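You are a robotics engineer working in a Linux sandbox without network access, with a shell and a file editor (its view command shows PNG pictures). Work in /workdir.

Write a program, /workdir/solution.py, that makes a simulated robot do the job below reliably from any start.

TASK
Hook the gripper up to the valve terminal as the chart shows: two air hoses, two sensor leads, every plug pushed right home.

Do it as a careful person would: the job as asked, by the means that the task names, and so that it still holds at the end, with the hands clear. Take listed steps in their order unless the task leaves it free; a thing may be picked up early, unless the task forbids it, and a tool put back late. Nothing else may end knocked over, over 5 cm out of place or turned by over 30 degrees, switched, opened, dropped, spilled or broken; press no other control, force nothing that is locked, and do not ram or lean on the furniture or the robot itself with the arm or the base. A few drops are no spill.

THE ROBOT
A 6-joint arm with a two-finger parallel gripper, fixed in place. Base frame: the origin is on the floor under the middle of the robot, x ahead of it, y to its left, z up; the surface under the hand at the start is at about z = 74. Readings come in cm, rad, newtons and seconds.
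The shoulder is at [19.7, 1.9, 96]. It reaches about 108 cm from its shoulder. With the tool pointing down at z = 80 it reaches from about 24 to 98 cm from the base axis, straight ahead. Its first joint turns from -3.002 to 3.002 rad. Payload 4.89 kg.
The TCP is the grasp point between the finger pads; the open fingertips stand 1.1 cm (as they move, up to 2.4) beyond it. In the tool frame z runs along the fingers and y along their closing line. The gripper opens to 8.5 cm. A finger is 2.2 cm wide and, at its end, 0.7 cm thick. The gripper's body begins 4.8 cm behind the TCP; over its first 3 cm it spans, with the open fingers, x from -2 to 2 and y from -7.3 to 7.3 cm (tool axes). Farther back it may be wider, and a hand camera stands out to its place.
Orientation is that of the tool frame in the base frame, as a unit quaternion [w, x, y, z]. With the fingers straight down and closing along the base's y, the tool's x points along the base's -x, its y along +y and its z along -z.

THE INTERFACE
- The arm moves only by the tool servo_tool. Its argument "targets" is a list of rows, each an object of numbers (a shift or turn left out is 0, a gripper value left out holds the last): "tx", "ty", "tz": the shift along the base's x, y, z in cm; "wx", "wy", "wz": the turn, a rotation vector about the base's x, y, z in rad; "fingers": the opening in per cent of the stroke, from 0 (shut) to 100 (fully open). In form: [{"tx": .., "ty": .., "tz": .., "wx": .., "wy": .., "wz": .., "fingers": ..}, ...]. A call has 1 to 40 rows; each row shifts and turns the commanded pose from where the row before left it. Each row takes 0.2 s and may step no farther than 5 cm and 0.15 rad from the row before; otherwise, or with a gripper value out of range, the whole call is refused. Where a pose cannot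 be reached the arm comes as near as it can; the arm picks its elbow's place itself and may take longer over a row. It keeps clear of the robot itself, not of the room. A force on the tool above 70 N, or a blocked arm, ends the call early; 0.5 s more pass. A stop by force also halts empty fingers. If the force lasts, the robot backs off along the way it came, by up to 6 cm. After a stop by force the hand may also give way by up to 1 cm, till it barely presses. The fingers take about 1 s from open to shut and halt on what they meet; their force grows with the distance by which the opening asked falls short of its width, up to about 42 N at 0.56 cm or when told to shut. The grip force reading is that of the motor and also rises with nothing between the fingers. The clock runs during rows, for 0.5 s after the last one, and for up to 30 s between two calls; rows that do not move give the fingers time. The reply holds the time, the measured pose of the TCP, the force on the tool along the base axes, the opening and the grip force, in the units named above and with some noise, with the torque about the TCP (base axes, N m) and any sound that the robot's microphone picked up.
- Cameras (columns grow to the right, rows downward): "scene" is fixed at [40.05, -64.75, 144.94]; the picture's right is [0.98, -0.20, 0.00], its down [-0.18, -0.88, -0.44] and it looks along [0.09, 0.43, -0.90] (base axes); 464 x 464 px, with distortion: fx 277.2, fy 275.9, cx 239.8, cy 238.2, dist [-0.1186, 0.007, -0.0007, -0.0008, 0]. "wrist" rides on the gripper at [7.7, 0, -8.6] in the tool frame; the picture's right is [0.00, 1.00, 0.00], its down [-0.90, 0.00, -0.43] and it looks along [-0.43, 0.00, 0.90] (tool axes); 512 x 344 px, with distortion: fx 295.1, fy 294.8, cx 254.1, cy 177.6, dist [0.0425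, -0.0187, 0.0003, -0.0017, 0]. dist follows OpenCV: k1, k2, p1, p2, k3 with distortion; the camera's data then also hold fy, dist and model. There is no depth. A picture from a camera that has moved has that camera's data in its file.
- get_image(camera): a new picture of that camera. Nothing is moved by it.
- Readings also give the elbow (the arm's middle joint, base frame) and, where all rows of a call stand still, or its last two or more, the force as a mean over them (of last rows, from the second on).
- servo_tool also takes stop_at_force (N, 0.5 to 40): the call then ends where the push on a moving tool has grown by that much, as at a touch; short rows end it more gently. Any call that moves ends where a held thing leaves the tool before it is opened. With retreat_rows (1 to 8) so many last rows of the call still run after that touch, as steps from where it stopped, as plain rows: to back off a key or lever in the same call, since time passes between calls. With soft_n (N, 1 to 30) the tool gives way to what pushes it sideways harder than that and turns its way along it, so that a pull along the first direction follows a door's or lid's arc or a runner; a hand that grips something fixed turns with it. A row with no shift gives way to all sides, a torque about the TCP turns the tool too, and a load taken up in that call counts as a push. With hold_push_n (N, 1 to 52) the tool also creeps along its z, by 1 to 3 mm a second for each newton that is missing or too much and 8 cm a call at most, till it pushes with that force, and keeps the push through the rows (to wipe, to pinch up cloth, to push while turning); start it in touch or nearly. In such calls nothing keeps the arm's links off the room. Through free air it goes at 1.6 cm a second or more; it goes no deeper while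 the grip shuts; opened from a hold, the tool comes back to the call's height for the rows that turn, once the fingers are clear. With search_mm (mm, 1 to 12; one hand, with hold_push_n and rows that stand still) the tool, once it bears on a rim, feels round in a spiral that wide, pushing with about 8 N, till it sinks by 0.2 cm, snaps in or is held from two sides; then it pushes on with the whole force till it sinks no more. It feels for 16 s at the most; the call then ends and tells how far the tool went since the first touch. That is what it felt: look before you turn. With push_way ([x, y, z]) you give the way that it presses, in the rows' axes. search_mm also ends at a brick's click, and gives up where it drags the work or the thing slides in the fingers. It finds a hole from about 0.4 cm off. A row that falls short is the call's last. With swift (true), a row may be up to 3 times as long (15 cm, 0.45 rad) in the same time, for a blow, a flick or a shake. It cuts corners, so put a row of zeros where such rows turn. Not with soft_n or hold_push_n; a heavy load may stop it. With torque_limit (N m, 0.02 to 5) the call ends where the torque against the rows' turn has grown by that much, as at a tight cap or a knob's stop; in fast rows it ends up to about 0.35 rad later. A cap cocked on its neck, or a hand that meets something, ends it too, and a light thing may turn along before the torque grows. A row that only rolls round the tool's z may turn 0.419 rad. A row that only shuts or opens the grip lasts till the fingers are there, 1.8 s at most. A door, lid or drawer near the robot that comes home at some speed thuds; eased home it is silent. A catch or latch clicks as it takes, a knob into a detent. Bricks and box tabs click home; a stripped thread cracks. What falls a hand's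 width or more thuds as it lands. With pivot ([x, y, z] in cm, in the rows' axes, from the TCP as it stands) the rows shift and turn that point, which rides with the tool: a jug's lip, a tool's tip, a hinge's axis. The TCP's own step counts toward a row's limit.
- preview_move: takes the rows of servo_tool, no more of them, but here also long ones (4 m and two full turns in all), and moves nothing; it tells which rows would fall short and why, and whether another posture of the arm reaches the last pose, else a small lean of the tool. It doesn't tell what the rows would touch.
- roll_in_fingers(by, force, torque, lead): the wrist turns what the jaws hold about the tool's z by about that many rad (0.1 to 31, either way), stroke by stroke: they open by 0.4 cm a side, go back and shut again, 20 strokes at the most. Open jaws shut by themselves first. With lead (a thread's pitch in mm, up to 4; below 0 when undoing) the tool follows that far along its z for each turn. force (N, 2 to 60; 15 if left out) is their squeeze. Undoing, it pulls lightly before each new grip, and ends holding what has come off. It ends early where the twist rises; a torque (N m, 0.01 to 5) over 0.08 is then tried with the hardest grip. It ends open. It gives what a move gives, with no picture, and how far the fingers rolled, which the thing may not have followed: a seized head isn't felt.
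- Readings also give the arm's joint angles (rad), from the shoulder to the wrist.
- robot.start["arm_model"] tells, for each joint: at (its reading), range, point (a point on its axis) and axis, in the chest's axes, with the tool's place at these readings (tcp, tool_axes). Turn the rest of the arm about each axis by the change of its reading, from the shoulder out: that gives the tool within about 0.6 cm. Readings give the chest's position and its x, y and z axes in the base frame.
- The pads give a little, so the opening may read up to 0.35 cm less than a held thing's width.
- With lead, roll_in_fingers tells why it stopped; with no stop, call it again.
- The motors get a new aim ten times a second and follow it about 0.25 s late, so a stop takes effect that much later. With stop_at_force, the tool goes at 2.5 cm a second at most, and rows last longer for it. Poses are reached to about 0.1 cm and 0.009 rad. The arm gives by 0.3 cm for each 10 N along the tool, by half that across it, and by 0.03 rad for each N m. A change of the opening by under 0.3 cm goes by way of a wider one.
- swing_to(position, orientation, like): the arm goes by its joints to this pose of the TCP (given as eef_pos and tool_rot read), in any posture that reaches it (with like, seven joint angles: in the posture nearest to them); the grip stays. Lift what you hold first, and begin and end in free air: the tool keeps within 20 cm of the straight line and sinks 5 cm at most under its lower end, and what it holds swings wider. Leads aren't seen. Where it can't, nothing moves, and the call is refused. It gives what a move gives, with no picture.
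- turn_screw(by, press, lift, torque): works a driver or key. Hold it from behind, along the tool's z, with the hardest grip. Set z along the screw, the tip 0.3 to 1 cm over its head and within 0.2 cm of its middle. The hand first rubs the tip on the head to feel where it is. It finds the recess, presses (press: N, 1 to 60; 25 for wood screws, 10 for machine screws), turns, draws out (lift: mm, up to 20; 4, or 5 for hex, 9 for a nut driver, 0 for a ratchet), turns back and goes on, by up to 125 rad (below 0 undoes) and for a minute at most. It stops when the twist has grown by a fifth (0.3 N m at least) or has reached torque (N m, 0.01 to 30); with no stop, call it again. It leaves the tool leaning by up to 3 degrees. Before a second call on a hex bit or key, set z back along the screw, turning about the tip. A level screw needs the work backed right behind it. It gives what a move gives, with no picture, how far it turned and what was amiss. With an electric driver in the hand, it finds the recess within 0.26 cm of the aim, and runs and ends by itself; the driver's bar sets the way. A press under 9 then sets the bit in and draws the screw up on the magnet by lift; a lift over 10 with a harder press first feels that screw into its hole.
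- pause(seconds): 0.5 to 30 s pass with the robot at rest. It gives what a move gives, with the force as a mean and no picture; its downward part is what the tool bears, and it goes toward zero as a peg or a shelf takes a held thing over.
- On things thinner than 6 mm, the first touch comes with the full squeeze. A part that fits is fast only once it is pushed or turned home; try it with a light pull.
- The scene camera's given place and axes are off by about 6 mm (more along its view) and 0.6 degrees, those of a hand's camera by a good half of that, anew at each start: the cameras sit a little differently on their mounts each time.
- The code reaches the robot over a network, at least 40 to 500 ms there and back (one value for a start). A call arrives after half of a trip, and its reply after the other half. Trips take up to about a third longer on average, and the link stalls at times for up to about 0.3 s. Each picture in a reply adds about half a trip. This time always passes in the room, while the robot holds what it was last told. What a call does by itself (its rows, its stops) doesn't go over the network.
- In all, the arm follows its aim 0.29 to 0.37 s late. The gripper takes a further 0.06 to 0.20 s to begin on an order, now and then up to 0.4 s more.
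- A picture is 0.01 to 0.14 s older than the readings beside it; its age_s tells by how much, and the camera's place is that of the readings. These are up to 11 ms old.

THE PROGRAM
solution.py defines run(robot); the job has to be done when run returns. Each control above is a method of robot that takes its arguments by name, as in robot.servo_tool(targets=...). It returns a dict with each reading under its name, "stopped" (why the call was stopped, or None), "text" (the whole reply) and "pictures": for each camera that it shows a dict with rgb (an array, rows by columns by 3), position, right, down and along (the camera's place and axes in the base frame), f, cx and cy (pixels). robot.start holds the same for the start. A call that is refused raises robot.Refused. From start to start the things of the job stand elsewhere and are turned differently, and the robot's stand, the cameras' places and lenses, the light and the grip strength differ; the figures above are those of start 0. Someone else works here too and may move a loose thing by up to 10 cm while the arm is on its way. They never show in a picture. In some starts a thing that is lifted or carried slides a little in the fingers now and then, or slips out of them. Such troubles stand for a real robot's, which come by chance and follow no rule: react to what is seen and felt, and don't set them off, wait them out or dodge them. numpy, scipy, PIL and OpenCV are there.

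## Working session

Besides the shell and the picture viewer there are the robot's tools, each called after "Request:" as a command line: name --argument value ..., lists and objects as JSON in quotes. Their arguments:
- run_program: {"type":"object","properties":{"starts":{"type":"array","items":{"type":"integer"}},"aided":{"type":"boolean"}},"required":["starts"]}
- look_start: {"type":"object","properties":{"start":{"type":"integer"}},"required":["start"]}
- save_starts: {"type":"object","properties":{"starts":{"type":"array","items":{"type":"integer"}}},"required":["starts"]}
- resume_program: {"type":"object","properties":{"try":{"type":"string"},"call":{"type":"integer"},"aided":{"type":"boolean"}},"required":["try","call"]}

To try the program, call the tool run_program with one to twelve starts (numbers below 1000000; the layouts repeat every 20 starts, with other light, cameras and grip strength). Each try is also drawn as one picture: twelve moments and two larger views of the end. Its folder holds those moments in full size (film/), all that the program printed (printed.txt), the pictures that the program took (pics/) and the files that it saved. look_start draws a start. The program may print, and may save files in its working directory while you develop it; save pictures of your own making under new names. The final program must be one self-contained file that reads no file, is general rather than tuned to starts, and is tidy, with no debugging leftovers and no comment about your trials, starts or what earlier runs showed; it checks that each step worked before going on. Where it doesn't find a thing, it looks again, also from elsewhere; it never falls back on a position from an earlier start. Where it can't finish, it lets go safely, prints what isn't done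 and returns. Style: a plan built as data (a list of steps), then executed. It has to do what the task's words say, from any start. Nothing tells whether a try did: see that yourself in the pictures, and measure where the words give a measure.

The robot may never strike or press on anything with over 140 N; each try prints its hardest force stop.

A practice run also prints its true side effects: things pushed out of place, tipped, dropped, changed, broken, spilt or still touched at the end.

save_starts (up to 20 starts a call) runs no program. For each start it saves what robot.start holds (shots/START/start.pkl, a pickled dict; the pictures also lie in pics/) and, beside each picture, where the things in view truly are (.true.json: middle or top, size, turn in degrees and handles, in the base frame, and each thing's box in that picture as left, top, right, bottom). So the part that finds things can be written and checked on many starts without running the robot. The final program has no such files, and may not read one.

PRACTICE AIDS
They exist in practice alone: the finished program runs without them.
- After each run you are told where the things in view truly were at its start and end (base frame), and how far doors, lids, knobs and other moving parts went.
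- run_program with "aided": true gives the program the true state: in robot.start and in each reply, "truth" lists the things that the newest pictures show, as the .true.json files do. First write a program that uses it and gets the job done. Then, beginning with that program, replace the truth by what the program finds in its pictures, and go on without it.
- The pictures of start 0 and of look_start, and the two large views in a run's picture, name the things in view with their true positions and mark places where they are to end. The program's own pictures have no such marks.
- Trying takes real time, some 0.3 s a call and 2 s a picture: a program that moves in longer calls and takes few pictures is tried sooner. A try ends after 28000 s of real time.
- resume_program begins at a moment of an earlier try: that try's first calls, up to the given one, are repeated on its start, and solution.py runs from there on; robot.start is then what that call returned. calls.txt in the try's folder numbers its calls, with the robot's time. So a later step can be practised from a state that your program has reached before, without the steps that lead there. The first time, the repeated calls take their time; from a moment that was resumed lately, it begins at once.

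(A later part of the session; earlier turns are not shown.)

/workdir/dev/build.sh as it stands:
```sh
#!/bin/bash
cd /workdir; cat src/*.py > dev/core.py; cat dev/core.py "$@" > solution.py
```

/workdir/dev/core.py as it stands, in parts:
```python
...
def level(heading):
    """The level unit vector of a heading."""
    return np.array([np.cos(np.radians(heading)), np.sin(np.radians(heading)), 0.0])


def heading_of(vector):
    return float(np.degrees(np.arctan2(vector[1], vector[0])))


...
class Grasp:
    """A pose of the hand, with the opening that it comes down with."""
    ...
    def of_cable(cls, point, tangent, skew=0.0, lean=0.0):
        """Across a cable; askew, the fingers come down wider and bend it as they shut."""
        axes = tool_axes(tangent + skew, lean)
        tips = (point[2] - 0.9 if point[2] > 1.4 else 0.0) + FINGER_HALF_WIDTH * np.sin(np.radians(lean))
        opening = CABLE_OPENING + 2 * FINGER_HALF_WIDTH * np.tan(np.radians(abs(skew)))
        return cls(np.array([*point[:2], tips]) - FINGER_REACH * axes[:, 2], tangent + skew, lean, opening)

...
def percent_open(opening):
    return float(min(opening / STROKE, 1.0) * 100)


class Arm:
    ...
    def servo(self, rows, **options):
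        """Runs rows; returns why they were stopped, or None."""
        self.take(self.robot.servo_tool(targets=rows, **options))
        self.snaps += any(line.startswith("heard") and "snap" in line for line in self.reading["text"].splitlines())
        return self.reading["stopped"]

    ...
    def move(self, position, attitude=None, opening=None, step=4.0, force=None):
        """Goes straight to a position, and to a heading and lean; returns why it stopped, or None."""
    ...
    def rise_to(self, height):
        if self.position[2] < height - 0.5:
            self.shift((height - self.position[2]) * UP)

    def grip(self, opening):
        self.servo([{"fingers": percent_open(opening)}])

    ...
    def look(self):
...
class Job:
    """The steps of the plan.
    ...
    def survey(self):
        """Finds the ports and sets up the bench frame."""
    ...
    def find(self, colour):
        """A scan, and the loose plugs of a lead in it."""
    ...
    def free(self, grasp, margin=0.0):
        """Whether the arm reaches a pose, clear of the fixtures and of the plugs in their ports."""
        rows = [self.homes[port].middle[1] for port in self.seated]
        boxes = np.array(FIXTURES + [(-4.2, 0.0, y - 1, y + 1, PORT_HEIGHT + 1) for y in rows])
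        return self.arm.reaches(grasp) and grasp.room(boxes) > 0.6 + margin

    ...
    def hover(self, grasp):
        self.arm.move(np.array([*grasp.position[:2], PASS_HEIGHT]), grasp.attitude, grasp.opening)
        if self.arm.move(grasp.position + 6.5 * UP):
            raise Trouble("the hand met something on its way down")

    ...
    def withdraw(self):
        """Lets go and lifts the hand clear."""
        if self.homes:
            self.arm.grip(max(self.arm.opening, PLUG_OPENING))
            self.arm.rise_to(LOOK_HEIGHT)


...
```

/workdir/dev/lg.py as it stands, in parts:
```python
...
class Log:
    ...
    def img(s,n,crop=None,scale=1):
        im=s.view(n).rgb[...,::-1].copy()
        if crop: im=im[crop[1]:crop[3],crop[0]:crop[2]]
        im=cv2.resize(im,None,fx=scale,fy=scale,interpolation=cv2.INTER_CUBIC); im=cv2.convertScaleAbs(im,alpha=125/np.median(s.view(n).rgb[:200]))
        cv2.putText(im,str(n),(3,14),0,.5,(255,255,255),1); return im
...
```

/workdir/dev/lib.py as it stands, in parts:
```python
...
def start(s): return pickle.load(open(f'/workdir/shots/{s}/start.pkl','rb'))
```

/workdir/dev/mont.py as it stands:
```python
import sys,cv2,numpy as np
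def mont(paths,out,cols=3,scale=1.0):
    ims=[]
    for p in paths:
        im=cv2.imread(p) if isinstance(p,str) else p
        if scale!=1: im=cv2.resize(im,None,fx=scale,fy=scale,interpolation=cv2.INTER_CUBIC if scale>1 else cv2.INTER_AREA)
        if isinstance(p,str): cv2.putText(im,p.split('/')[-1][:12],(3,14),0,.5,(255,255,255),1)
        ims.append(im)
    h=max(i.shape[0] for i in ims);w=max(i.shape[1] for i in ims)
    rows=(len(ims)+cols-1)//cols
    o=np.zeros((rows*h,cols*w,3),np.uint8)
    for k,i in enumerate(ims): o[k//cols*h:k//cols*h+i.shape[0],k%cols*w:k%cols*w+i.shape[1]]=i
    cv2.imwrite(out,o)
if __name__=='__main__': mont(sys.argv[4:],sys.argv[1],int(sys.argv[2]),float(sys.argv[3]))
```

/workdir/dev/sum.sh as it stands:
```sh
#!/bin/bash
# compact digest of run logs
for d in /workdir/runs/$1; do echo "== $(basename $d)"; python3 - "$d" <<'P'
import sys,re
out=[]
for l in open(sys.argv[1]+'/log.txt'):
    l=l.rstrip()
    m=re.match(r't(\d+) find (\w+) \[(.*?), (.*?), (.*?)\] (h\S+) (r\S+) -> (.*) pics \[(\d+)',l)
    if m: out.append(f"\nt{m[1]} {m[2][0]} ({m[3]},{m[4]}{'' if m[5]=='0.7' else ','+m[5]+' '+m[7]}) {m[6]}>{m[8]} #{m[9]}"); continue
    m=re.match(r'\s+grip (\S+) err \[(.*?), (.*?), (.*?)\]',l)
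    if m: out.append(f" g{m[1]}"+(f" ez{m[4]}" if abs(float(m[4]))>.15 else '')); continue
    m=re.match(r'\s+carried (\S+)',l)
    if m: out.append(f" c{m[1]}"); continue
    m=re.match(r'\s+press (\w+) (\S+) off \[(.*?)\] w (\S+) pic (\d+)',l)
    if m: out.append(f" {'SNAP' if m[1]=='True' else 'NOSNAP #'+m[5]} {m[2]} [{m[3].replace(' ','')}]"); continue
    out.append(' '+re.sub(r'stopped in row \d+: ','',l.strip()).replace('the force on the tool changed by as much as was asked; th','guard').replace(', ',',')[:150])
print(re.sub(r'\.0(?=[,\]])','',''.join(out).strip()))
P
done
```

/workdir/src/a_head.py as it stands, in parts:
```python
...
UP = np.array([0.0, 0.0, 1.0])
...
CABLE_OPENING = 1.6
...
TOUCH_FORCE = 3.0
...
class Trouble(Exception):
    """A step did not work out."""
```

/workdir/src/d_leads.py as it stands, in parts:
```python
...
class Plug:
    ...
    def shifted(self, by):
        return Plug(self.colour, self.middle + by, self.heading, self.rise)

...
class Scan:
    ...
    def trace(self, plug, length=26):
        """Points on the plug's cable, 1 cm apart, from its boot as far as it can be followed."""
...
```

View /workdir/runs/014_start23/film.png

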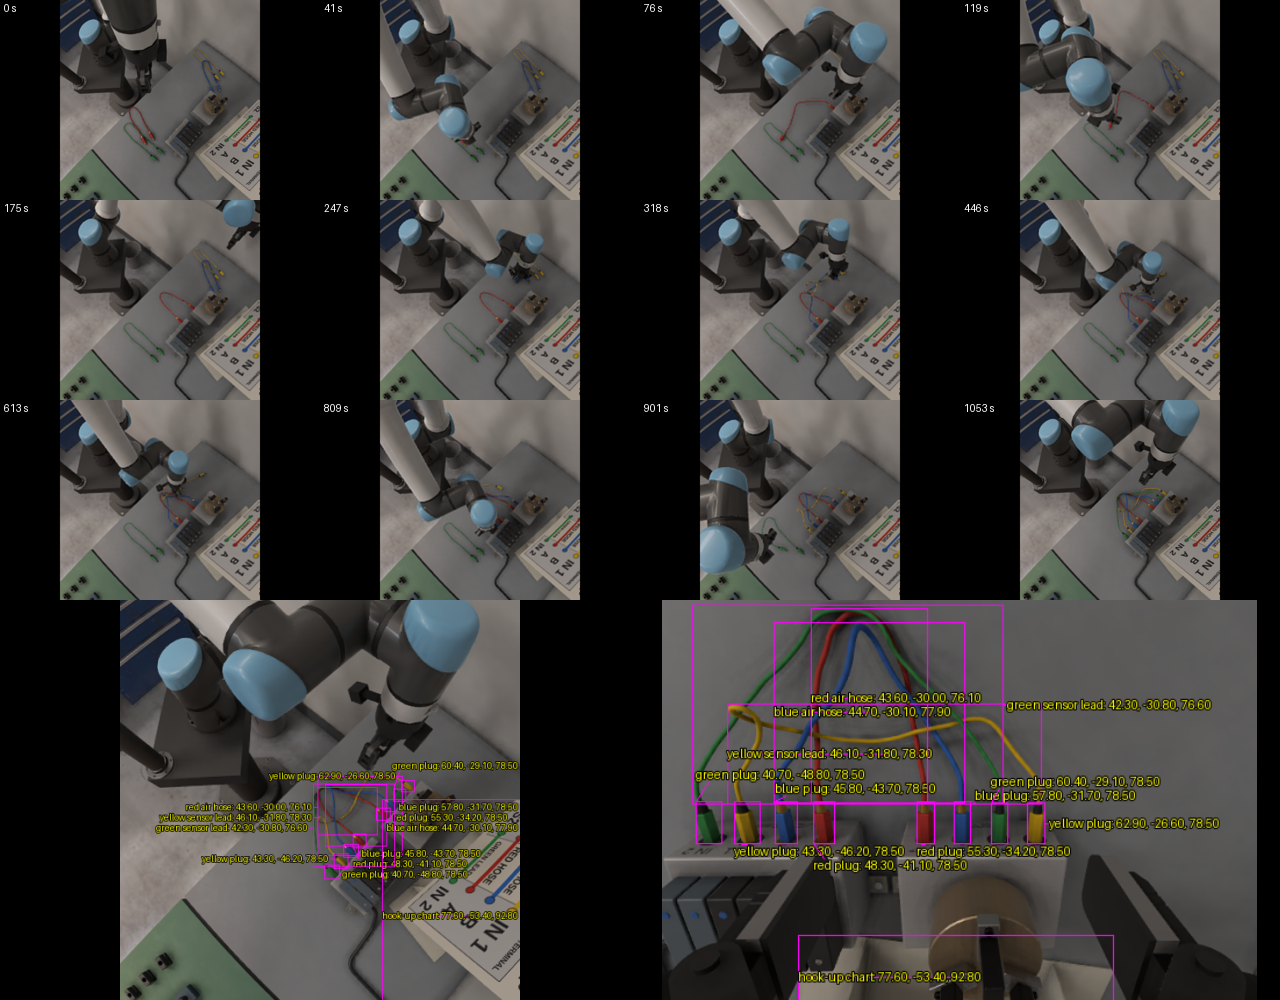

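Request:
run_program --starts '[20,25,27,28,29,31,34,35]'

```text
start 20: the program ran to its end; ended at 552 s after 291 calls; force stops 0; side effects: none; picture: runs/015_start20/film.png
truly, at the start (base frame, cm): yellow sensor lead middle [59.4, -18.4, 74.3]; yellow plug middle [72.4, -23.4, 74.6], turned -121.0 degrees; blue air hose middle [38.5, -17.7, 74.3]; blue plug middle [50.2, -20.5, 74.7], turned -115.0 degrees; blue plug middle [48.2, -24.9, 74.7], turned -115.0 degrees; red air hose middle [21.6, -38.1, 74.3]; red plug middle [33.4, -39.5, 74.7], turned -108.0 degrees; red plug middle [31.9, -44.1, 74.7], turned -108.0 degrees; green sensor lead middle [23.6, -52.9, 74.3]; green plug middle [30.0, -65.4, 74.6], turned -163.0 degrees; green plug middle [25.4, -66.8, 74.6], turned -163.0 degrees
truly, at the end (base frame, cm): yellow sensor lead middle [41.2, -32.0, 76.3]; yellow plug middle [59.4, -30.1, 78.5], turned -134.0 degrees; yellow plug middle [39.7, -49.8, 78.5], turned -136.0 degrees; blue air hose middle [40.4, -33.6, 76.8]; blue plug middle [54.3, -35.2, 78.5], turned -134.0 degrees; blue plug middle [42.3, -47.2, 78.5], turned -135.0 degrees; red air hose middle [40.5, -33.0, 76.5]; red plug middle [51.7, -37.8, 78.5], turned -135.0 degrees; red plug middle [44.8, -44.7, 78.5], turned -135.0 degrees; green sensor lead middle [39.2, -35.1, 77.7]; green plug middle [56.8, -32.7, 78.5], turned -134.0 degrees; green plug middle [37.2, -52.3, 78.5], turned -135.0 degrees; hook-up chart middle [72.9, -56.5, 92.8], turned -146.0 degrees
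All eight plugs are home.

start 25: the program ran to its end; ended at 579 s after 347 calls; force stops 1, the hardest at 106 N; side effects: none; picture: runs/015_start25/film.png
truly, at the start (base frame, cm): yellow sensor lead middle [91.9, -9.0, 74.3]; blue air hose middle [71.8, -12.0, 74.3]; blue plug middle [82.6, -17.2, 74.7], turned -127.0 degrees; blue plug middle [79.7, -21.0, 74.7], turned -127.0 degrees; red air hose middle [38.5, -33.8, 74.3]; red plug middle [48.0, -40.9, 74.7], turned -138.0 degrees; red plug middle [44.5, -44.1, 74.7], turned -138.0 degrees; green sensor lead middle [36.9, -58.0, 74.3]; green plug middle [48.8, -65.4, 74.6], turned -132.0 degrees; green plug middle [45.5, -69.0, 74.6], turned -132.0 degrees
truly, at the end (base frame, cm): yellow sensor lead middle [59.3, -27.8, 76.8]; yellow plug middle [77.0, -26.6, 78.5], turned -135.0 degrees; blue air hose middle [58.0, -30.1, 76.9]; red air hose middle [57.9, -29.6, 76.5]; green sensor lead middle [42.3, -62.1, 74.3]
connect green: no loose green plug was found
inspect: no loose green plug was found
Not done: green plug in S2, green plug in IN 2

start 27: the program ran to its end; ended at 715 s after 291 calls; force stops 0; side effects: none; picture: runs/015_start27/film.png
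truly, at the start (base frame, cm): yellow sensor lead middle [80.8, -5.3, 74.3]; yellow plug middle [91.1, -14.8, 74.6], turned -142.0 degrees; yellow plug middle [87.3, -17.7, 74.6], turned -142.0 degrees; blue air hose middle [58.5, -15.1, 74.3]; blue plug middle [67.3, -23.2, 74.7], turned -144.0 degrees; blue plug middle [63.5, -26.0, 74.7], turned -144.0 degrees; red air hose middle [32.4, -41.1, 74.3]; red plug middle [40.4, -50.0, 74.7], turned -150.0 degrees; red plug middle [36.3, -52.4, 74.7], turned -150.0 degrees; green sensor lead middle [23.2, -60.6, 74.3]; green plug middle [37.1, -62.5, 74.6], turned -108.0 degrees; green plug middle [35.6, -67.1, 74.6], turned -108.0 degrees; t-nut middle [2.1, -71.4, 75.4], turned -49.0 degrees; knurled screw middle [8.8, -80.3, 76.5], turned -135.0 degrees
truly, at the end (base frame, cm): yellow sensor lead middle [51.8, -28.5, 76.3]; yellow plug middle [70.0, -26.6, 78.5], turned -134.0 degrees; yellow plug middle [50.3, -46.2, 78.5], turned -135.0 degrees; blue air hose middle [51.1, -29.9, 76.9]; blue plug middle [64.9, -31.7, 78.5], turned -135.0 degrees; blue plug middle [52.9, -43.7, 78.5], turned -136.0 degrees; red air hose middle [51.2, -29.4, 76.5]; red plug middle [62.3, -34.2, 78.5], turned -135.0 degrees; red plug middle [55.4, -41.1, 78.5], turned -135.0 degrees; green sensor lead middle [49.6, -31.2, 77.1]; green plug middle [47.8, -48.8, 78.5], turned 45.0 degrees; green plug middle [67.5, -29.1, 78.5], turned -135.0 degrees; hook-up chart middle [79.1, -58.4, 92.8], turned -127.0 degrees
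All eight plugs are home.

start 28: the program ran to its end; ended at 680 s after 371 calls; force stops 0; side effects: none; picture: runs/015_start28/film.png
truly, at the start (base frame, cm): yellow sensor lead middle [82.7, -12.1, 74.3]; yellow plug middle [91.3, -23.1, 74.6], turned -152.0 degrees; yellow plug middle [87.1, -25.4, 74.6], turned -152.0 degrees; blue air hose middle [72.7, -28.4, 74.3]; blue plug middle [84.4, -30.8, 74.7], turned -113.0 degrees; blue plug middle [82.5, -35.3, 74.7], turned -113.0 degrees; red air hose middle [33.0, -44.5, 74.3]; red plug middle [44.2, -48.7, 74.7], turned -122.0 degrees; red plug middle [41.6, -52.7, 74.7], turned -122.0 degrees; green sensor lead middle [45.6, -65.1, 74.3]; green plug middle [50.4, -78.2, 74.6], turned -170.0 degrees; green plug middle [45.7, -79.1, 74.6], turned -170.0 degrees
truly, at the end (base frame, cm): yellow sensor lead middle [55.9, -38.8, 76.9]; yellow plug middle [53.9, -56.8, 78.5], turned -135.0 degrees; yellow plug middle [73.5, -37.2, 78.5], turned 45.0 degrees; blue air hose middle [54.3, -41.0, 76.9]; blue plug middle [68.4, -42.3, 78.5], turned -135.0 degrees; blue plug middle [56.4, -54.3, 78.5], turned -135.0 degrees; red air hose middle [54.5, -40.2, 76.5]; red plug middle [65.9, -44.8, 78.5], turned -135.0 degrees; red plug middle [59.0, -51.7, 78.5], turned -135.0 degrees; green sensor lead middle [53.2, -40.9, 77.0]; green plug middle [71.0, -39.7, 78.5], turned -135.0 degrees; green plug middle [51.3, -59.4, 78.5], turned -135.0 degrees; hook-up chart middle [85.2, -59.9, 92.8], turned -133.0 degrees
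All eight plugs are home.

start 29: the program ran to its end; ended at 700 s after 308 calls; force stops 0; side effects: none; picture: runs/015_start29/film.png
truly, at the start (base frame, cm): yellow sensor lead middle [67.0, -7.6, 74.3]; yellow plug middle [74.2, -19.6, 74.6], turned -159.0 degrees; blue air hose middle [46.4, -9.9, 74.3]; blue plug middle [57.7, -13.8, 74.7], turned -121.0 degrees; blue plug middle [55.3, -18.0, 74.7], turned -120.0 degrees; red air hose middle [28.1, -32.0, 74.3]; red plug middle [34.5, -42.1, 74.7], turned -159.0 degrees; red plug middle [30.0, -43.8, 74.7], turned -159.0 degrees; green sensor lead middle [21.2, -46.1, 74.3]; green plug middle [32.1, -54.8, 74.6], turned -170.0 degrees; green plug middle [27.3, -55.7, 74.6], turned -170.0 degrees; hook-up chart middle [72.8, -46.4, 92.8], turned -123.0 degrees
truly, at the end (base frame, cm): yellow sensor lead middle [41.3, -24.8, 76.3]; yellow plug middle [59.4, -23.0, 78.5], turned -135.0 degrees; yellow plug middle [39.7, -42.7, 78.5], turned -135.0 degrees; blue air hose middle [40.5, -26.4, 76.9]; blue plug middle [54.3, -28.1, 78.5], turned -135.0 degrees; blue plug middle [42.3, -40.1, 78.5], turned -136.0 degrees; red air hose middle [41.0, -25.5, 76.5]; red plug middle [51.7, -30.7, 78.5], turned -135.0 degrees; red plug middle [44.8, -37.6, 78.5], turned -135.0 degrees; green sensor lead middle [38.3, -28.2, 76.6]; green plug middle [56.8, -25.6, 78.5], turned -135.0 degrees; green plug middle [37.2, -45.2, 78.5], turned -135.0 degrees; hook-up chart middle [72.8, -46.4, 92.8], turned -123.0 degrees
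All eight plugs are home.

start 31: the program ran to its end; ended at 649 s after 320 calls; force stops 0; side effects: none; picture: runs/015_start31/film.png
truly, at the start (base frame, cm): yellow sensor lead middle [80.6, -21.0, 74.3]; yellow plug middle [93.0, -27.6, 74.6], turned -128.0 degrees; yellow plug middle [90.0, -31.4, 74.6], turned -128.0 degrees; blue air hose middle [57.9, -23.8, 74.3]; blue plug middle [63.5, -34.5, 74.7], turned -163.0 degrees; blue plug middle [58.9, -35.8, 74.7], turned -163.0 degrees; red air hose middle [30.0, -49.5, 74.3]; red plug middle [39.6, -56.6, 74.7], turned -138.0 degrees; red plug middle [36.1, -59.8, 74.7], turned -138.0 degrees; green sensor lead middle [29.2, -74.6, 74.3]; green plug middle [42.5, -79.0, 74.6], turned -118.0 degrees; green plug middle [40.2, -83.2, 74.6], turned -118.0 degrees
truly, at the end (base frame, cm): yellow sensor lead middle [48.4, -39.0, 76.7]; yellow plug middle [46.8, -56.8, 78.5], turned -135.0 degrees; yellow plug middle [66.5, -37.2, 78.5], turned 45.0 degrees; blue air hose middle [47.5, -40.6, 77.0]; blue plug middle [61.3, -42.3, 78.5], turned -134.0 degrees; blue plug middle [49.4, -54.3, 78.5], turned -136.0 degrees; red air hose middle [47.3, -40.2, 76.5]; red plug middle [58.8, -44.8, 78.5], turned -135.0 degrees; red plug middle [51.9, -51.7, 78.5], turned -135.0 degrees; green sensor lead middle [45.9, -42.0, 77.2]; green plug middle [63.9, -39.7, 78.5], turned -135.0 degrees; green plug middle [44.3, -59.4, 78.5], turned -135.0 degrees; hook-up chart middle [77.9, -69.2, 92.8], turned -133.0 degrees
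All eight plugs are home.

start 34: the program ran to its end; ended at 696 s after 343 calls; force stops 0; side effects: none; picture: runs/015_start34/film.png
truly, at the start (base frame, cm): yellow sensor lead middle [92.3, -12.2, 74.3]; blue air hose middle [79.7, -14.3, 74.3]; red air hose middle [40.2, -41.8, 74.3]; red plug middle [51.7, -45.3, 74.7], turned -119.0 degrees; red plug middle [49.4, -49.5, 74.7], turned -119.0 degrees; green sensor lead middle [37.1, -66.9, 74.3]; green plug middle [51.0, -68.0, 74.6], turned -104.0 degrees; green plug middle [49.8, -72.6, 74.6], turned -104.0 degrees
truly, at the end (base frame, cm): yellow sensor lead middle [58.8, -28.5, 76.4]; yellow plug middle [77.0, -26.6, 78.5], turned -134.0 degrees; yellow plug middle [57.4, -46.2, 78.5], turned -135.0 degrees; blue air hose middle [58.0, -30.1, 76.9]; blue plug middle [72.0, -31.7, 78.5], turned -135.0 degrees; blue plug middle [60.0, -43.7, 78.5], turned -135.0 degrees; red air hose middle [58.0, -29.5, 76.5]; red plug middle [69.4, -34.2, 78.5], turned -134.0 degrees; red plug middle [62.5, -41.1, 78.5], turned -135.0 degrees; green sensor lead middle [56.6, -30.5, 76.5]; green plug middle [74.5, -29.1, 78.5], turned -135.0 degrees; green plug middle [54.9, -48.8, 78.5], turned -135.0 degrees; hook-up chart middle [90.6, -49.6, 92.8], turned -123.0 degrees
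All eight plugs are home.

start 35: the program ran to its end; ended at 587 s after 274 calls; force stops 0; side effects: none; picture: runs/015_start35/film.png
truly, at the start (base frame, cm): yellow sensor lead middle [68.4, -12.2, 74.2]; yellow plug middle [81.8, -16.1, 74.6], turned -116.0 degrees; yellow plug middle [79.7, -20.4, 74.6], turned -116.0 degrees; blue air hose middle [63.2, -23.2, 74.3]; blue plug middle [72.9, -30.3, 74.7], turned -137.0 degrees; blue plug middle [69.4, -33.5, 74.7], turned -137.0 degrees; red air hose middle [37.0, -48.9, 74.3]; red plug middle [43.3, -59.1, 74.7], turned -160.0 degrees; red plug middle [38.8, -60.7, 74.7], turned -160.0 degrees; green sensor lead middle [31.2, -69.1, 74.3]; green plug middle [45.2, -70.1, 74.6], turned -104.0 degrees; green plug middle [44.0, -74.7, 74.6], turned -104.0 degrees; t-nut middle [5.7, -82.0, 75.4], turned -49.0 degrees
truly, at the end (base frame, cm): yellow sensor lead middle [55.4, -39.0, 76.3]; yellow plug middle [73.5, -37.2, 78.5], turned -134.0 degrees; yellow plug middle [53.9, -56.8, 78.5], turned -135.0 degrees; blue air hose middle [54.6, -40.6, 76.9]; blue plug middle [68.4, -42.3, 78.5], turned -135.0 degrees; blue plug middle [56.4, -54.3, 78.5], turned -136.0 degrees; red air hose middle [54.9, -39.9, 76.5]; red plug middle [65.9, -44.8, 78.5], turned -135.0 degrees; red plug middle [59.0, -51.7, 78.5], turned -135.0 degrees; green sensor lead middle [53.2, -41.1, 76.4]; green plug middle [71.0, -39.7, 78.5], turned -135.0 degrees; green plug middle [51.3, -59.4, 78.5], turned -135.0 degrees; hook-up chart middle [83.0, -71.0, 92.8], turned -131.0 degrees
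All eight plugs are home.
```

```bash
cd /workdir && dev/sum.sh '015_*'
```

```text
== 015_start20
t30 r (-13.1,-9.4) h26>CLOSE #10 + [-11,-14] h25 g1.64 c1.64 SNAP 4.7s [0.22,-0.02,0.13]
t80 r (-11,-12.2) h-53>A #18 g1.63 c1.63 SNAP 5.4s [0.25,-0.04,0.13]
t127 b (-13,11.4) h20>B #26 + [-15,16] h20 g1.61 c1.61 SNAP 5.1s [0.32,-0.07,0.31]
t180 b (-14.8,14.5) h73>OPEN #34 g1.61 c1.61 SNAP 4.6s [0.22,-0.07,0.15]
t233 y (4.2,24.9) h13>IN 1 #46 + [3,30] h14 tow [-0,29] h14 by [-11,-3] g0.3
t262 y (4.2,24.9) h13>IN 1 #51 + [-7,27] h0 tow [-5,22] h19 by [-10,-4] g0.35
t291 y (-6.4,22.1) h19>IN 1 #56 + [-7,28] h21 g1.48 c1.48 SNAP 6.1s [0.17,-0.01,0.19]
t353 y (-9.1,24.9) h69>S1 #64 g1.49 c1.49 SNAP 6.8s [0.28,-0.1,0.18]
t404 g (2.7,-29.9) h-27>S2 #72 + [0,-34] h-28 tow [-3,-33] h-28 by [-8,2] g0.27
t433 g (2.7,-30.0) h-25>S2 #77 + [-7,-33] h-21 g1.45 c1.31 SNAP 5.9s [0.25,-0.05,0.25]
t502 g (-10.2,-22.9) h-72>IN 2 #85 g1.47 c1.47 SNAP 5.5s [0.22,-0.05,0.17]
== 015_start25
t29 r (-11.7,-15.0) h-3>CLOSE #10 + [-12,-20] h-4 g1.61 c1.61 SNAP 4.7s [0.2,-0.01,0.08]
t81 r (-11.6,-18.6) h-73>A #18 g1.62 c1.62 SNAP 4.9s [0.25,0.05,0.1]
t139 b (-3.4,21.4) h9>B #30 + [-4,26] h8 tow [-8,26] h6 by [-4,-0] g0.4
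t164 b (-3.8,21.4) h6>B #35 + [-8,26] h5 g1.6 c1.6 SNAP 4.4s [0.31,0.03,0.09]
t230 b (-13.5,14.0) h65>OPEN #47 g1.62 c1.62 SNAP 4.9s [0.15,0.02,0.09]
t276 y (7.8,30.4) h-25>IN 1 #55 + [10,35] h-24 tow [-2,41] h152 by [-20,-1] g0.37
t316 y (2,32.3) h-8>IN 1 #60 + [-9,36] h-19 g1.49 c1.44 SNAP 8.8s [0.43,0.01,-0.01]
t394 y (-12.1,24.6) h73>S1 #72 g1.47 c1.47 SNAP 4.5s [0.13,0.01,0.1]
t443 g (6.1,-31.8) h4>S2 #80 + [6,-37] h3 tow [3,-37] h3 by [-14,-1] stop 455.0 [3.04,-36.58,2.36] w 0.01 F [-0.8,-0.3,0.1] [] the force on the tool passed its limit at 106 N (the read g0.01 !! find 518.8 no loose green plug was found NOT HOME green [-1.5,12.1,4.6] h0 r0 [0.62,-0.02,0] 117 NOT HOME green [-1.5,-15.7,4.6] h0 r0 [0.66,-0.05,0.01] 117 !! find 572.5 no loose green plug was found
== 015_start27
t32 r (-5.8,-21.7) h-14>CLOSE #6 + [-7,-26] h-14 g1.61 c1.61 SNAP 5.0s [0.18,-0.01,0.18]
t103 r (-12.8,-16.2) h-68>A #14 g1.58 c1.58 SNAP 5.0s [0.15,-0.04,0.14]
t183 b (-6.4,11.5) h-9>B #30 + [-6,16] h-8 g1.61 c1.61 SNAP 5.1s [0.21,-0.02,0.18]
t250 b (-9.6,11.7) h39>OPEN #38 g1.59 c1.59 SNAP 5.6s [0.3,-0.01,0.18]
t307 y (4.6,34.2) h-6>IN 1 #46 + [5,39] h-5 tow [-5,40] h-5 by [-15,-8] g0.38
t348 y (-5.2,33.8) h10>IN 1 #51 + [-10,34] h180 g1.47 c1.47 SNAP 6.5s [0.29,-0.05,0.18]
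t428 y (-12.5,25.5) h75>S1 #59 g1.48 c1.48 SNAP 10.2s [0.3,-0.1,0.2]
t496 g (0.7,-33.1) h27>S2 #67 + [3,-37] h26 tow [-0,-39] h28 by [-13,5] g0.29
t535 g (-13.6,-30.1) h93>S2 #72 + [1,-33] h25 tow [-2,-35] h29 by [-8,-2] g0.29
t572 g (-14.2,-30.0) h65>S2 #77 + [-7,-35] h29 g1.5 c1.45 SNAP 6.4s [0.47,0.02,0.3]
t650 g (-9.7,-27.5) h-78>IN 2 #85 g1.49 c1.49 SNAP 6.2s [0.21,-0.03,0.2]
== 015_start28
t30 r (-14.1,-13.3) h13>CLOSE #10 + [-13,-18] h12 g1.6 c1.6 SNAP 4.5s [0.05,0.01,0.15]
t80 r (-12.6,-16.3) h-67>A #18 tow [-14,-13] h-69 by [-1,4] g0.36
t107 r (-14.1,-12.6) h-72>A #23 g1.6 c1.6 SNAP 4.6s [0.22,0.09,0.12]
t162 b (3.6,23.3) h22>B #35 + [2,28] h22 tow [-1,26] h20 by [-10,-4] g0.39
t190 b (-1.3,22.0) h32>B #40 + [-8,26] h39 tow [-7,18] h36 by [-6,-2] g0.39
t217 b (-6.6,19.5) h33>B #45 + [-8,25] h38 g1.6 c1.6 SNAP 4.3s [0.05,0.06,0.16]
t279 b (-13,13.2) h60>OPEN #57 g1.58 c1.58 SNAP 4.3s [0.06,0.09,0.15]
t324 y (-0.2,33.7) h-16>IN 1 #65 + [1,38] h-14 tow [-2,39] h-22 by [-8,-7] g0.27
t352 y (-7.3,28.6) h-61>IN 1 #70 + [-0,34] h-15 tow [-4,35] h-17 by [-5,3] g0.23
t380 y (-8.1,29.1) h-45>IN 1 #75 + [-5,37] h-14 g1.44 c1.44 SNAP 6.1s [0.21,0.11,0.22]
t445 y (-9.9,27.4) h75>S1 #83 g1.47 c1.47 SNAP 6.4s [0.06,0.03,0.23]
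t496 g (11.2,-29.5) h-33>S2 #91 + [9,-33] h-34 tow [2,-29] h-34 by [-16,5] g0.3
t528 g (-7.8,-28.3) h-27>S2 #96 + [11,-30] h-31 tow [-9,-12] h42* by [-19,-6] g0.35
t567 g (-2.4,-23.2) h-8>S2 #105 + [-12,-28] h3 g1.48 c1.48 SNAP 6.1s [0.18,0.05,0.23]
t629 g (-12.9,-24.0) h-72>IN 2 #113 g1.46 c1.46 SNAP 7.2s [0.08,-0.02,0.16]
== 015_start29
t38 r (-5.6,-15.4) h-23>CLOSE #10 + [-8,-20] h-24 g1.61 c1.61 SNAP 4.9s [0.19,0.04,0.18]
t103 r (-10.9,-12.9) h-63>A #18 g1.61 c1.61 SNAP 4.8s [0.04,0.02,0.16]
t170 b (-8,16.3) h13>B #30 + [-9,21] h14 g1.6 c1.6 SNAP 4.7s [0.15,0.04,0.12]
t236 b (-13,13.8) h61>OPEN #38 g1.62 c1.62 SNAP 5.0s [0.1,0,0.19]
t292 y (4.6,24.3) h-24>IN 1 #46 + [7,29] h-22 tow [2,31] h-24 by [-13,6] g0.28
t328 y (4.7,24.2) h-24>IN 1 #51 + [-6,35] h-29 tow [1,26] h-22 by [-13,5] g0.22
t365 y (-7.6,29.9) h-5>IN 1 #56 + [-6,35] h2 g1.47 c1.47 SNAP 6.3s [0.22,0,0.2]
t440 y (-10.5,25.5) h70>S1 #64 g1.48 c1.48 SNAP 5.3s [-0.12,0.02,0.15]
t498 g (1.7,-26.0) h-33>S2 #72 + [-1,-30] h-34 tow [-6,-27] h-2 by [-6,0] g0.32
t532 g (1.6,-26.0) h-27>S2 #77 + [-6,-28] h-19 tow [-4,-24] h3 by [-10,5] g0.31
t568 g (-7.7,-20.1) h-24>S2 #82 + [-6,-28] h-21 g1.5 c1.5 SNAP 5.8s [0.17,-0.01,0.24]
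t638 g (-8.2,-25.3) h-94>IN 2 #90 g1.47 c1.47 SNAP 6.0s [0.09,0.01,0.21]
== 015_start31
t25 r (-6.7,-17.0) h-3>CLOSE #6 + [-7,-22] h-2 g1.6 c1.6 SNAP 5.4s [0.09,-0.07,0.16]
t84 r (-11.8,-15.7) h-64>A #14 g1.59 c1.59 SNAP 4.9s [0.15,-0.06,0.15]
t150 b (-7.7,11.4) h-28>B #30 + [-5,16] h-28 g1.61 c1.61 SNAP 4.9s [0.12,-0.07,0.13]
t208 b (-9.1,11.3) h39>OPEN #38 g1.6 c1.37 SNAP 7.0s [0.03,-0.1,0.56]
t257 y (11.3,36.5) h8>IN 1 #46 + [11,41] h8 tow [0,40] h10 by [-20,-3] g0.35
t298 y (-9,38.4) h5>IN 1 #55 g1.46 c1.46 SNAP 6.0s [0.21,-0.05,0.14]
t376 y (0.8,23.1) h50>S1 #67 tow [-8,12] h17* by [-10,-5] g0.34
t407 y (-5.3,13.6) h22>S1 #72 tow [-11,11] h26 by [-4,-2] g0.26
t436 y (-8.8,12.3) h26>S1 #77 g1.5 c1.5 SNAP 5.4s [0.31,-0.05,0.16]
t484 g (11.2,-30.9) h16>S2 #85 + [13,-35] h16 tow [5,-38] h20 by [-20,4] g0.33
t520 g (3.1,-32.2) h-5>S2 #90 + [-7,-34] h28 g1.46 c1.46 SNAP 7.5s [0.23,-0.1,0.22]
t594 g (-10,-24.2) h-70>IN 2 #98 g1.48 c1.48 SNAP 6.2s [0.1,-0.06,0.19]
== 015_start34
t31 r (-6.1,-15.6) h16>CLOSE #10 + [-5,-20] h16 tow [-8,-21] h16 by [-4,-1] g0.31
t59 r (-6.1,-15.7) h16>CLOSE #15 + [-8,-22] h17 g1.59 c1.59 SNAP 12.2s [0.17,-0.16,0.22]
t124 r (-11.8,-15.7) h-63>A #23 g1.61 c1.61 SNAP 4.6s [0.06,-0.12,0.2]
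t183 b (3.6,23.2) h-3>B #35 + [4,28] h-2 tow [0,28] h-4 by [-11,1] g0.33
t213 b (-1.1,23.9) h8>B #40 + [-6,30] h18 tow [-5,23] h10 by [-6,-1] g0.33
t242 b (-6.8,23.0) h11>B #45 + [-7,30] h21 g1.61 c1.61 SNAP 4.8s [0.07,-0.14,0.18]
t310 b (-14.9,14.9) h74>OPEN #57 g1.62 c1.62 SNAP 5.0s [0.16,-0.08,0.24]
t360 y (12.9,33.8) h-1>IN 1 #65 + [13,39] h-1 tow [-3,39] h1 by [-20,-0] g0.32
t395 y (-1.8,34.9) h0>IN 1 #70 + [-7,38] h1 g1.48 c1.48 SNAP 5.6s [0.02,-0.1,0.21]
t473 y (-11.9,25.5) h77>S1 #82 g1.49 c1.49 SNAP 5.2s [0.3,-0.07,0.21]
t526 g (9.5,-32.1) h29>S2 #90 + [12,-36] h28 tow [5,-41] h32 by [-20,-0] g0.33
t562 g (3.9,-34.9) h8>S2 #95 + [-7,-39] h32 g1.51 c1.51 SNAP 4.9s [0.09,-0.06,0.28]
t642 g (-11.2,-25.6) h-76>IN 2 #107 g1.47 c1.47 SNAP 5.5s [-0.01,-0.06,0.27]
== 015_start35
t28 r (-7.3,-21.1) h-26>CLOSE #6 + [-9,-25] h-25 g1.59 c1.59 SNAP 5.0s [0.16,0.06,0.13]
t89 r (-13,-16.5) h-68>A #14 g1.59 c1.59 SNAP 4.7s [0.06,0.06,0.16]
t159 b (-6.9,15.4) h-2>B #30 + [-7,20] h-2 g1.6 c1.6 SNAP 4.6s [0.11,0.03,0.15]
t220 b (-11.7,13.1) h52>OPEN #38 g1.6 c1.6 SNAP 4.7s [0.09,0.07,0.19]
t270 y (-8.9,31.8) h18>IN 1 #46 + [-10,36] h19 g1.5 c1.5 SNAP 6.0s [0.13,0.05,0.23]
t339 y (-13.1,25.8) h77>S1 #54 g1.49 c1.49 SNAP 4.7s [-0.01,0.02,0.19]
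t394 g (1.8,-27.7) h31>S2 #62 + [4,-32] h30 tow [1,-34] h32 by [-9,-6] g0.23
t428 g (1.9,-27.7) h31>S2 #67 + [-4,-38] h44 tow [-6,-40] h48 by [-4,-0] g0.21
t458 g (1.8,-27.7) h31>S2 #72 + [-8,-38] h58 g1.48 c1.48 SNAP 5.1s [0.21,0.03,0.2]
t531 g (-10.7,-25.8) h-71>IN 2 #80 g1.48 c1.48 SNAP 6.2s [0.17,0.05,0.21]
```

```bash
cd /workdir && tail -12 runs/015_start25/log.txt; grep -n "" runs/015_start25/calls.txt | awk -F: '$1>255 && $1<285' | cut -c1-260; cd dev; python3 - <<'E'
from lg import *
L=Log('015_start25')
print([(i,e.get('tag'),round(e['t'])) for i,e in enumerate(L.ev) if e['k']=='pic' and 79<i<121])
ims=[L.img(n) for n in (80,81,82,84,85,86,87,89,90)]
cv2.imwrite('../v/a.png',np.vstack([np.hstack(ims[i:i+3]) for i in (0,3,6)]))
E
```

```text
   grip 1.47 err [0.02, -0.06, 0.05] F [-0.9, 0.7, 1.2] pic 77
   carried 1.47 err [-0.06, 0.05, 0.08] pic 78
   press True 4.5s off [0.13, 0.01, 0.1] w 1.44 pic 79
t443 find green [6.1, -31.8, 0.7] h4 r0 -> S2 pics [80]
   + [6.0, -37.0] h3
   tow [3.0, -37.0] h3 by [-14.0, -1.0]
      stop 455.0 [3.04, -36.58, 2.36] w 0.01 F [-0.8, -0.3, 0.1] [] stopped in row 1: the force on the tool passed its limit at 106 N (the read
   grip 0.01 err [0.18, 0.18, -0.02] F [-0.8, 0.4, 0.1] pic 84
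   !! find 518.8 no loose green plug was found
   NOT HOME green [-1.5, 12.1, 4.6] h0 r0 [0.62, -0.02, 0.0] 117
   NOT HOME green [-1.5, -15.7, 4.6] h0 r0 [0.66, -0.05, 0.01] 117
   !! find 572.5 no loose green plug was found
256:256 483.3 s get_image
257:257 485.3 s servo_tool
258:258 485.4 s get_image
259:259 487.0 s servo_tool
260:260 487.1 s get_image
261:261 488.6 s servo_tool
262:262 488.7 s get_image
263:263 491.1 s servo_tool
264:264 491.1 s get_image
265:265 492.7 s servo_tool
266:266 492.8 s get_image
267:267 494.4 s servo_tool
268:268 494.5 s get_image
269:269 497.4 s servo_tool
270:270 497.5 s get_image
271:271 499.1 s servo_tool
272:272 499.3 s get_image
273:273 500.9 s servo_tool
274:274 501.0 s get_image
275:275 503.4 s servo_tool
276:276 503.5 s get_image
277:277 505.3 s servo_tool
278:278 505.4 s get_image
279:279 507.1 s servo_tool
280:280 507.2 s get_image
281:281 509.6 s servo_tool
282:282 509.7 s get_image
283:283 511.2 s servo_tool
284:284 511.3 s get_image
[(80, 'scan', 440), (81, 'scan', 442), (82, 'scan', 443), (84, 'close_on', 455), (85, 'scan', 474), (86, 'scan', 476), (87, 'scan', 478), (89, 'scan', 480), (90, 'scan', 481), (91, 'scan', 483), (93, 'scan', 485), (94, 'scan', 487), (95, 'scan', 489), (97, 'scan', 491), (98, 'scan', 493), (99, 'scan', 494), (101, 'scan', 497), (102, 'scan', 499), (103, 'scan', 501), (105, 'scan', 503), (106, 'scan', 505), (107, 'scan', 507), (109, 'scan', 510), (110, 'scan', 511), (111, 'scan', 513), (113, 'scan', 515), (114, 'scan', 517), (115, 'scan', 519), (117, 'scan', 522), (118, 'scan', 524), (119, 'scan', 526)]
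```

View /workdir/v/a.png

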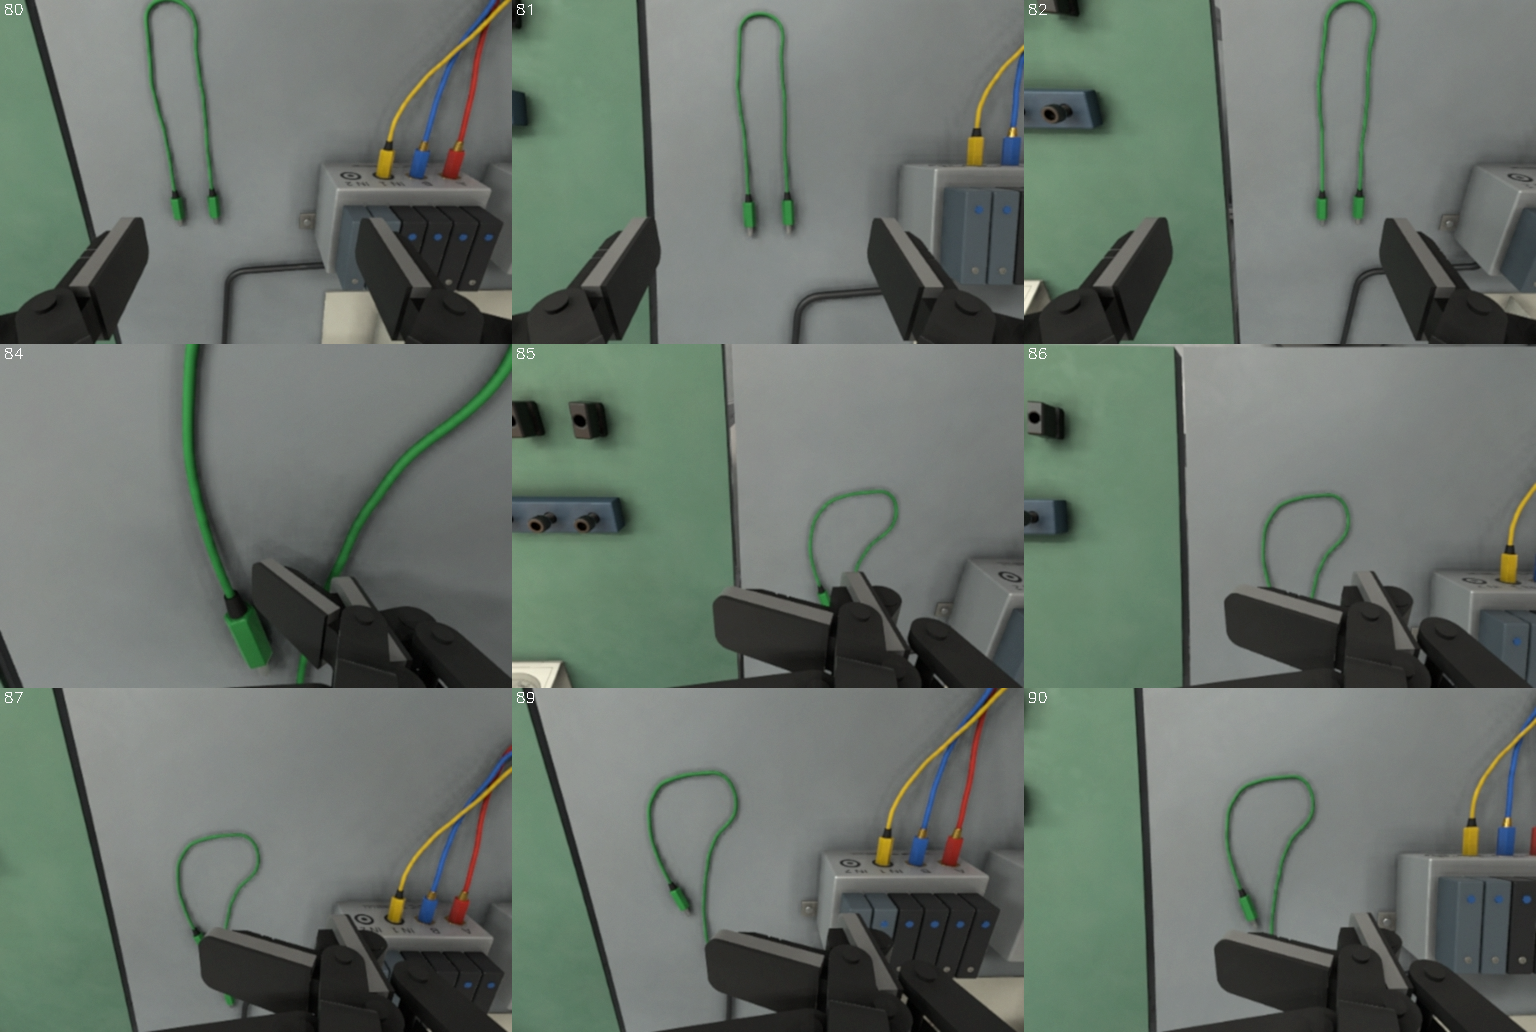

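```bash
cd /workdir && awk '$2>440 && $2<476' runs/015_start25/calls.txt; ls runs/015_start25; grep -h "grip 0\." runs/01[345]_*/log.txt | awk '{print $2}' | sort | uniq -c | awk '{printf "%s×%s ", $2,$1}'; echo; grep -h "grip 0\." runs/015_*/log.txt | cut -c1-90 | head -30
```

```text
230 441.5 s servo_tool
231 441.6 s get_image
232 443.2 s servo_tool
233 443.3 s get_image
234 446.2 s servo_tool
235 447.9 s servo_tool
236 450.6 s servo_tool
237 453.8 s servo_tool
238 455.0 s servo_tool
239 455.1 s get_image
240 456.6 s servo_tool
241 463.2 s servo_tool
242 464.7 s servo_tool
243 470.5 s servo_tool
244 472.6 s servo_tool
245 474.1 s servo_tool
246 474.2 s get_image
247 475.8 s servo_tool
248 475.9 s get_image
calls.txt
film
film.png
log.pkl
log.txt
pics
printed.txt
solution.py
0.01×1 0.18×1 0.2×1 0.21×3 0.22×2 0.23×4 0.24×4 0.26×5 0.27×5 0.28×3 0.29×2 0.3×2 0.31×6 0.32×4 0.33×5 0.34×2 0.35×8 0.36×7 0.37×2 0.38×2 0.39×2 0.4×2 0.41×1 0.42×1 0.44×1 0.93×1 
   grip 0.3 err [0.05, 0.02, 0.04] F [-0.5, 0.5, -1.4] pic 50
   grip 0.35 err [0.1, -0.02, 0.04] F [-0.6, 0.1, 0.7] pic 55
   grip 0.27 err [-0.02, -0.05, 0.04] F [0.4, 0.8, 0.8] pic 76
   grip 0.4 err [-0.03, -0.01, 0.04] F [-0.3, -0.6, 0.4] pic 34
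   grip 0.37 err [-0.04, 0.12, 0.05] F [-1.0, 0.5, 0.8] pic 59
   grip 0.01 err [0.18, 0.18, -0.02] F [-0.8, 0.4, 0.1] pic 84
   grip 0.38 err [-0.03, -0.06, 0.03] F [-0.2, 0.4, -0.2] pic 50
   grip 0.29 err [0.02, -0.16, 0.05] F [1.1, 0.2, 0.7] pic 71
   grip 0.29 err [0.07, 0.06, 0.04] F [-0.5, 0.0, -0.2] pic 76
   grip 0.36 err [0.03, 0.0, 0.06] F [-0.5, 0.1, 0.1] pic 22
   grip 0.39 err [0.06, 0.04, 0.04] F [-0.5, -0.1, 0.0] pic 39
   grip 0.39 err [-0.04, -0.1, 0.04] F [1.0, 0.3, -0.3] pic 44
   grip 0.27 err [0.0, -0.11, 0.05] F [0.0, 0.0, -0.1] pic 69
   grip 0.23 err [0.04, -0.14, 0.04] F [0.5, 0.4, 0.6] pic 74
   grip 0.3 err [-0.04, -0.03, 0.04] F [-0.1, 0.1, 0.2] pic 95
   grip 0.35 err [0.02, 0.11, 0.05] F [0.0, 0.1, 1.3] pic 100
   grip 0.28 err [0.01, 0.05, 0.05] F [0.7, 0.1, 0.1] pic 50
   grip 0.22 err [-0.0, 0.09, 0.05] F [0.1, 0.0, 0.6] pic 55
   grip 0.32 err [0.02, 0.06, 0.04] F [0.7, 0.2, -0.3] pic 76
   grip 0.31 err [0.07, 0.04, 0.04] F [0.3, -0.5, -0.2] pic 81
   grip 0.35 err [-0.05, -0.01, 0.04] F [0.0, 0.3, 0.1] pic 50
   grip 0.34 err [0.03, 0.08, 0.03] F [0.1, 0.4, 1.1] pic 71
   grip 0.26 err [-0.09, -0.02, 0.05] F [-0.3, -0.1, 0.6] pic 76
   grip 0.33 err [-0.03, 0.11, 0.03] F [0.4, -0.5, 0.3] pic 89
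   grip 0.31 err [0.07, -0.02, 0.05] F [-0.5, -0.5, 0.1] pic 14
   grip 0.33 err [0.02, -0.02, 0.04] F [0.6, 0.3, -0.1] pic 39
   grip 0.33 err [0.05, -0.05, 0.08] F [0.2, 0.8, -0.5] pic 44
   grip 0.32 err [-0.12, 0.05, 0.05] F [-0.9, -0.8, 0.4] pic 69
   grip 0.33 err [-0.02, -0.24, 0.04] F [0.3, -0.6, 0.4] pic 94
   grip 0.23 err [-0.04, 0.06, 0.06] F [0.6, -0.4, -1.6] pic 66
```

```bash
cd /workdir && cat > dev/x1.py <<'E'


def run(robot):
    r = robot.servo_tool(targets=[{"fingers": 0}])
    print(r["text"])
    robot.get_image(camera="wrist")
E
dev/build.sh dev/x1.py
```

```text
(no output)
```

Request:
resume_program --try "015_start25" --call 237

```text
start 25: the program ran to its end; ended at 465 s after 2 calls; force stops 0; side effects: gt green line is still touched; picture: runs/016_start25/film.png
truly, at the start (base frame, cm): yellow sensor lead middle [91.9, -9.0, 74.3]; blue air hose middle [71.8, -12.0, 74.3]; blue plug middle [82.6, -17.2, 74.7], turned -127.0 degrees; blue plug middle [79.7, -21.0, 74.7], turned -127.0 degrees; red air hose middle [38.5, -33.8, 74.3]; red plug middle [48.0, -40.9, 74.7], turned -138.0 degrees; red plug middle [44.5, -44.1, 74.7], turned -138.0 degrees; green sensor lead middle [36.9, -58.0, 74.3]; green plug middle [48.8, -65.4, 74.6], turned -132.0 degrees; green plug middle [45.5, -69.0, 74.6], turned -132.0 degrees
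truly, at the end (base frame, cm): yellow sensor lead middle [57.8, -27.9, 75.2]; blue air hose middle [58.1, -30.0, 76.9]; red air hose middle [58.0, -29.6, 76.5]; green sensor lead middle [36.8, -58.1, 74.3]; t-nut middle [9.2, -71.4, 75.4], turned -49.0 degrees; screw holder middle [12.4, -83.8, 75.1], turned -135.0 degrees; t-nut middle [4.2, -76.4, 75.4], turned -45.0 degrees
t: 465.1
eef_pos: [40.11, -65.08, 76.73]
tool_rot: [0.013, 0.369, 0.929, -0.011]
force: [-0.4, -0.5, 0.7]
mean force: [0.22, 0.08, 0.46]
wrist_torque: [0.03, -0.01, 0.0]
grip_width: 0.01
grip_force: 26.8
joint angles: [-1.274, 0.813, 0.0, 1.435, 2.281, 1.564, -0.518]
elbow: [15.84, -29.36, 124.98]
joints allow a turn about the tool's z of: [3.491, -2.443]
chest position: [-0.0, 0.02, 96.01]
chest axes: [[1.0, 0.0, 0.0], [0.0, 1.0, 0.0], [0.0, 0.0, 1.0]]
```

```bash
cd /workdir && cat > dev/x2.py <<'E'


def run(robot):
    job = Job(robot); job.survey(); arm = job.arm
    rng = np.random.default_rng(int(abs(robot.start["eef_pos"][0]) * 100))
    out = []
    try:
        for rnd in range(6):
            colour = "green"
            scan, plugs = job.find(colour)
            plug = plugs[rnd % len(plugs)]
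            cable = scan.trace(plug)
            cands = []
            for i in (1, 1, 1, 2, 2, 3, 5, 8, 11):
                if i + 1 < len(cable):
                    g = Grasp.of_cable(cable[i], heading_of(cable[i - 1] - cable[i + 1]))
                    if job.free(g): cands.append((i, g))
            if not cands: continue
            job.hover(cands[0][1])
            for k in range(20):
                i, g = cands[rng.integers(len(cands))]
                g = g.shifted(level(g.heading) * rng.uniform(-.3, .3) + level(g.heading + 90) * rng.uniform(-.15, .15))
                v = k % 4
                arm.move(g.position + 0.9 * UP, g.attitude, step=3)
                arm.move(g.position - 0.6 * UP, step=0.2, force=TOUCH_FORCE)
                z = arm.position[2]
                if v == 0: st = arm.servo([{"fingers": 0}])
                if v == 1: st = arm.servo([{"fingers": percent_open(0.3)}])
                if v == 2:
                    arm.servo([{"tz": 0.1}]); st = arm.servo([{"fingers": 0}])
                if v == 3: st = arm.servo([{"fingers": percent_open(w), "tz": 0.0} for w in (1.2, 0.85, 0.5, 0.5)] + [{"fingers": percent_open(0.15)}])
                r = arm.reading
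                out.append((v, i, round(z, 2), round(arm.position[2], 2), r["grip_width"], r["grip_force"], r["force"][2], str(st)[:70]))
                if st: raise Trouble("stop")
                arm.servo([{"fingers": percent_open(CABLE_OPENING)}, {}, {"tz": 1.0}])
    except Trouble as t:
        print(t, out[-1:]); arm.rise_to(10); arm.grip(5); arm.look()
    open("x.txt", "w").write("\n".join(map(str, out)) + "\n")
    print(len(out))
    job.withdraw()
E
dev/build.sh dev/x2.py
```

```text
(no output)
```

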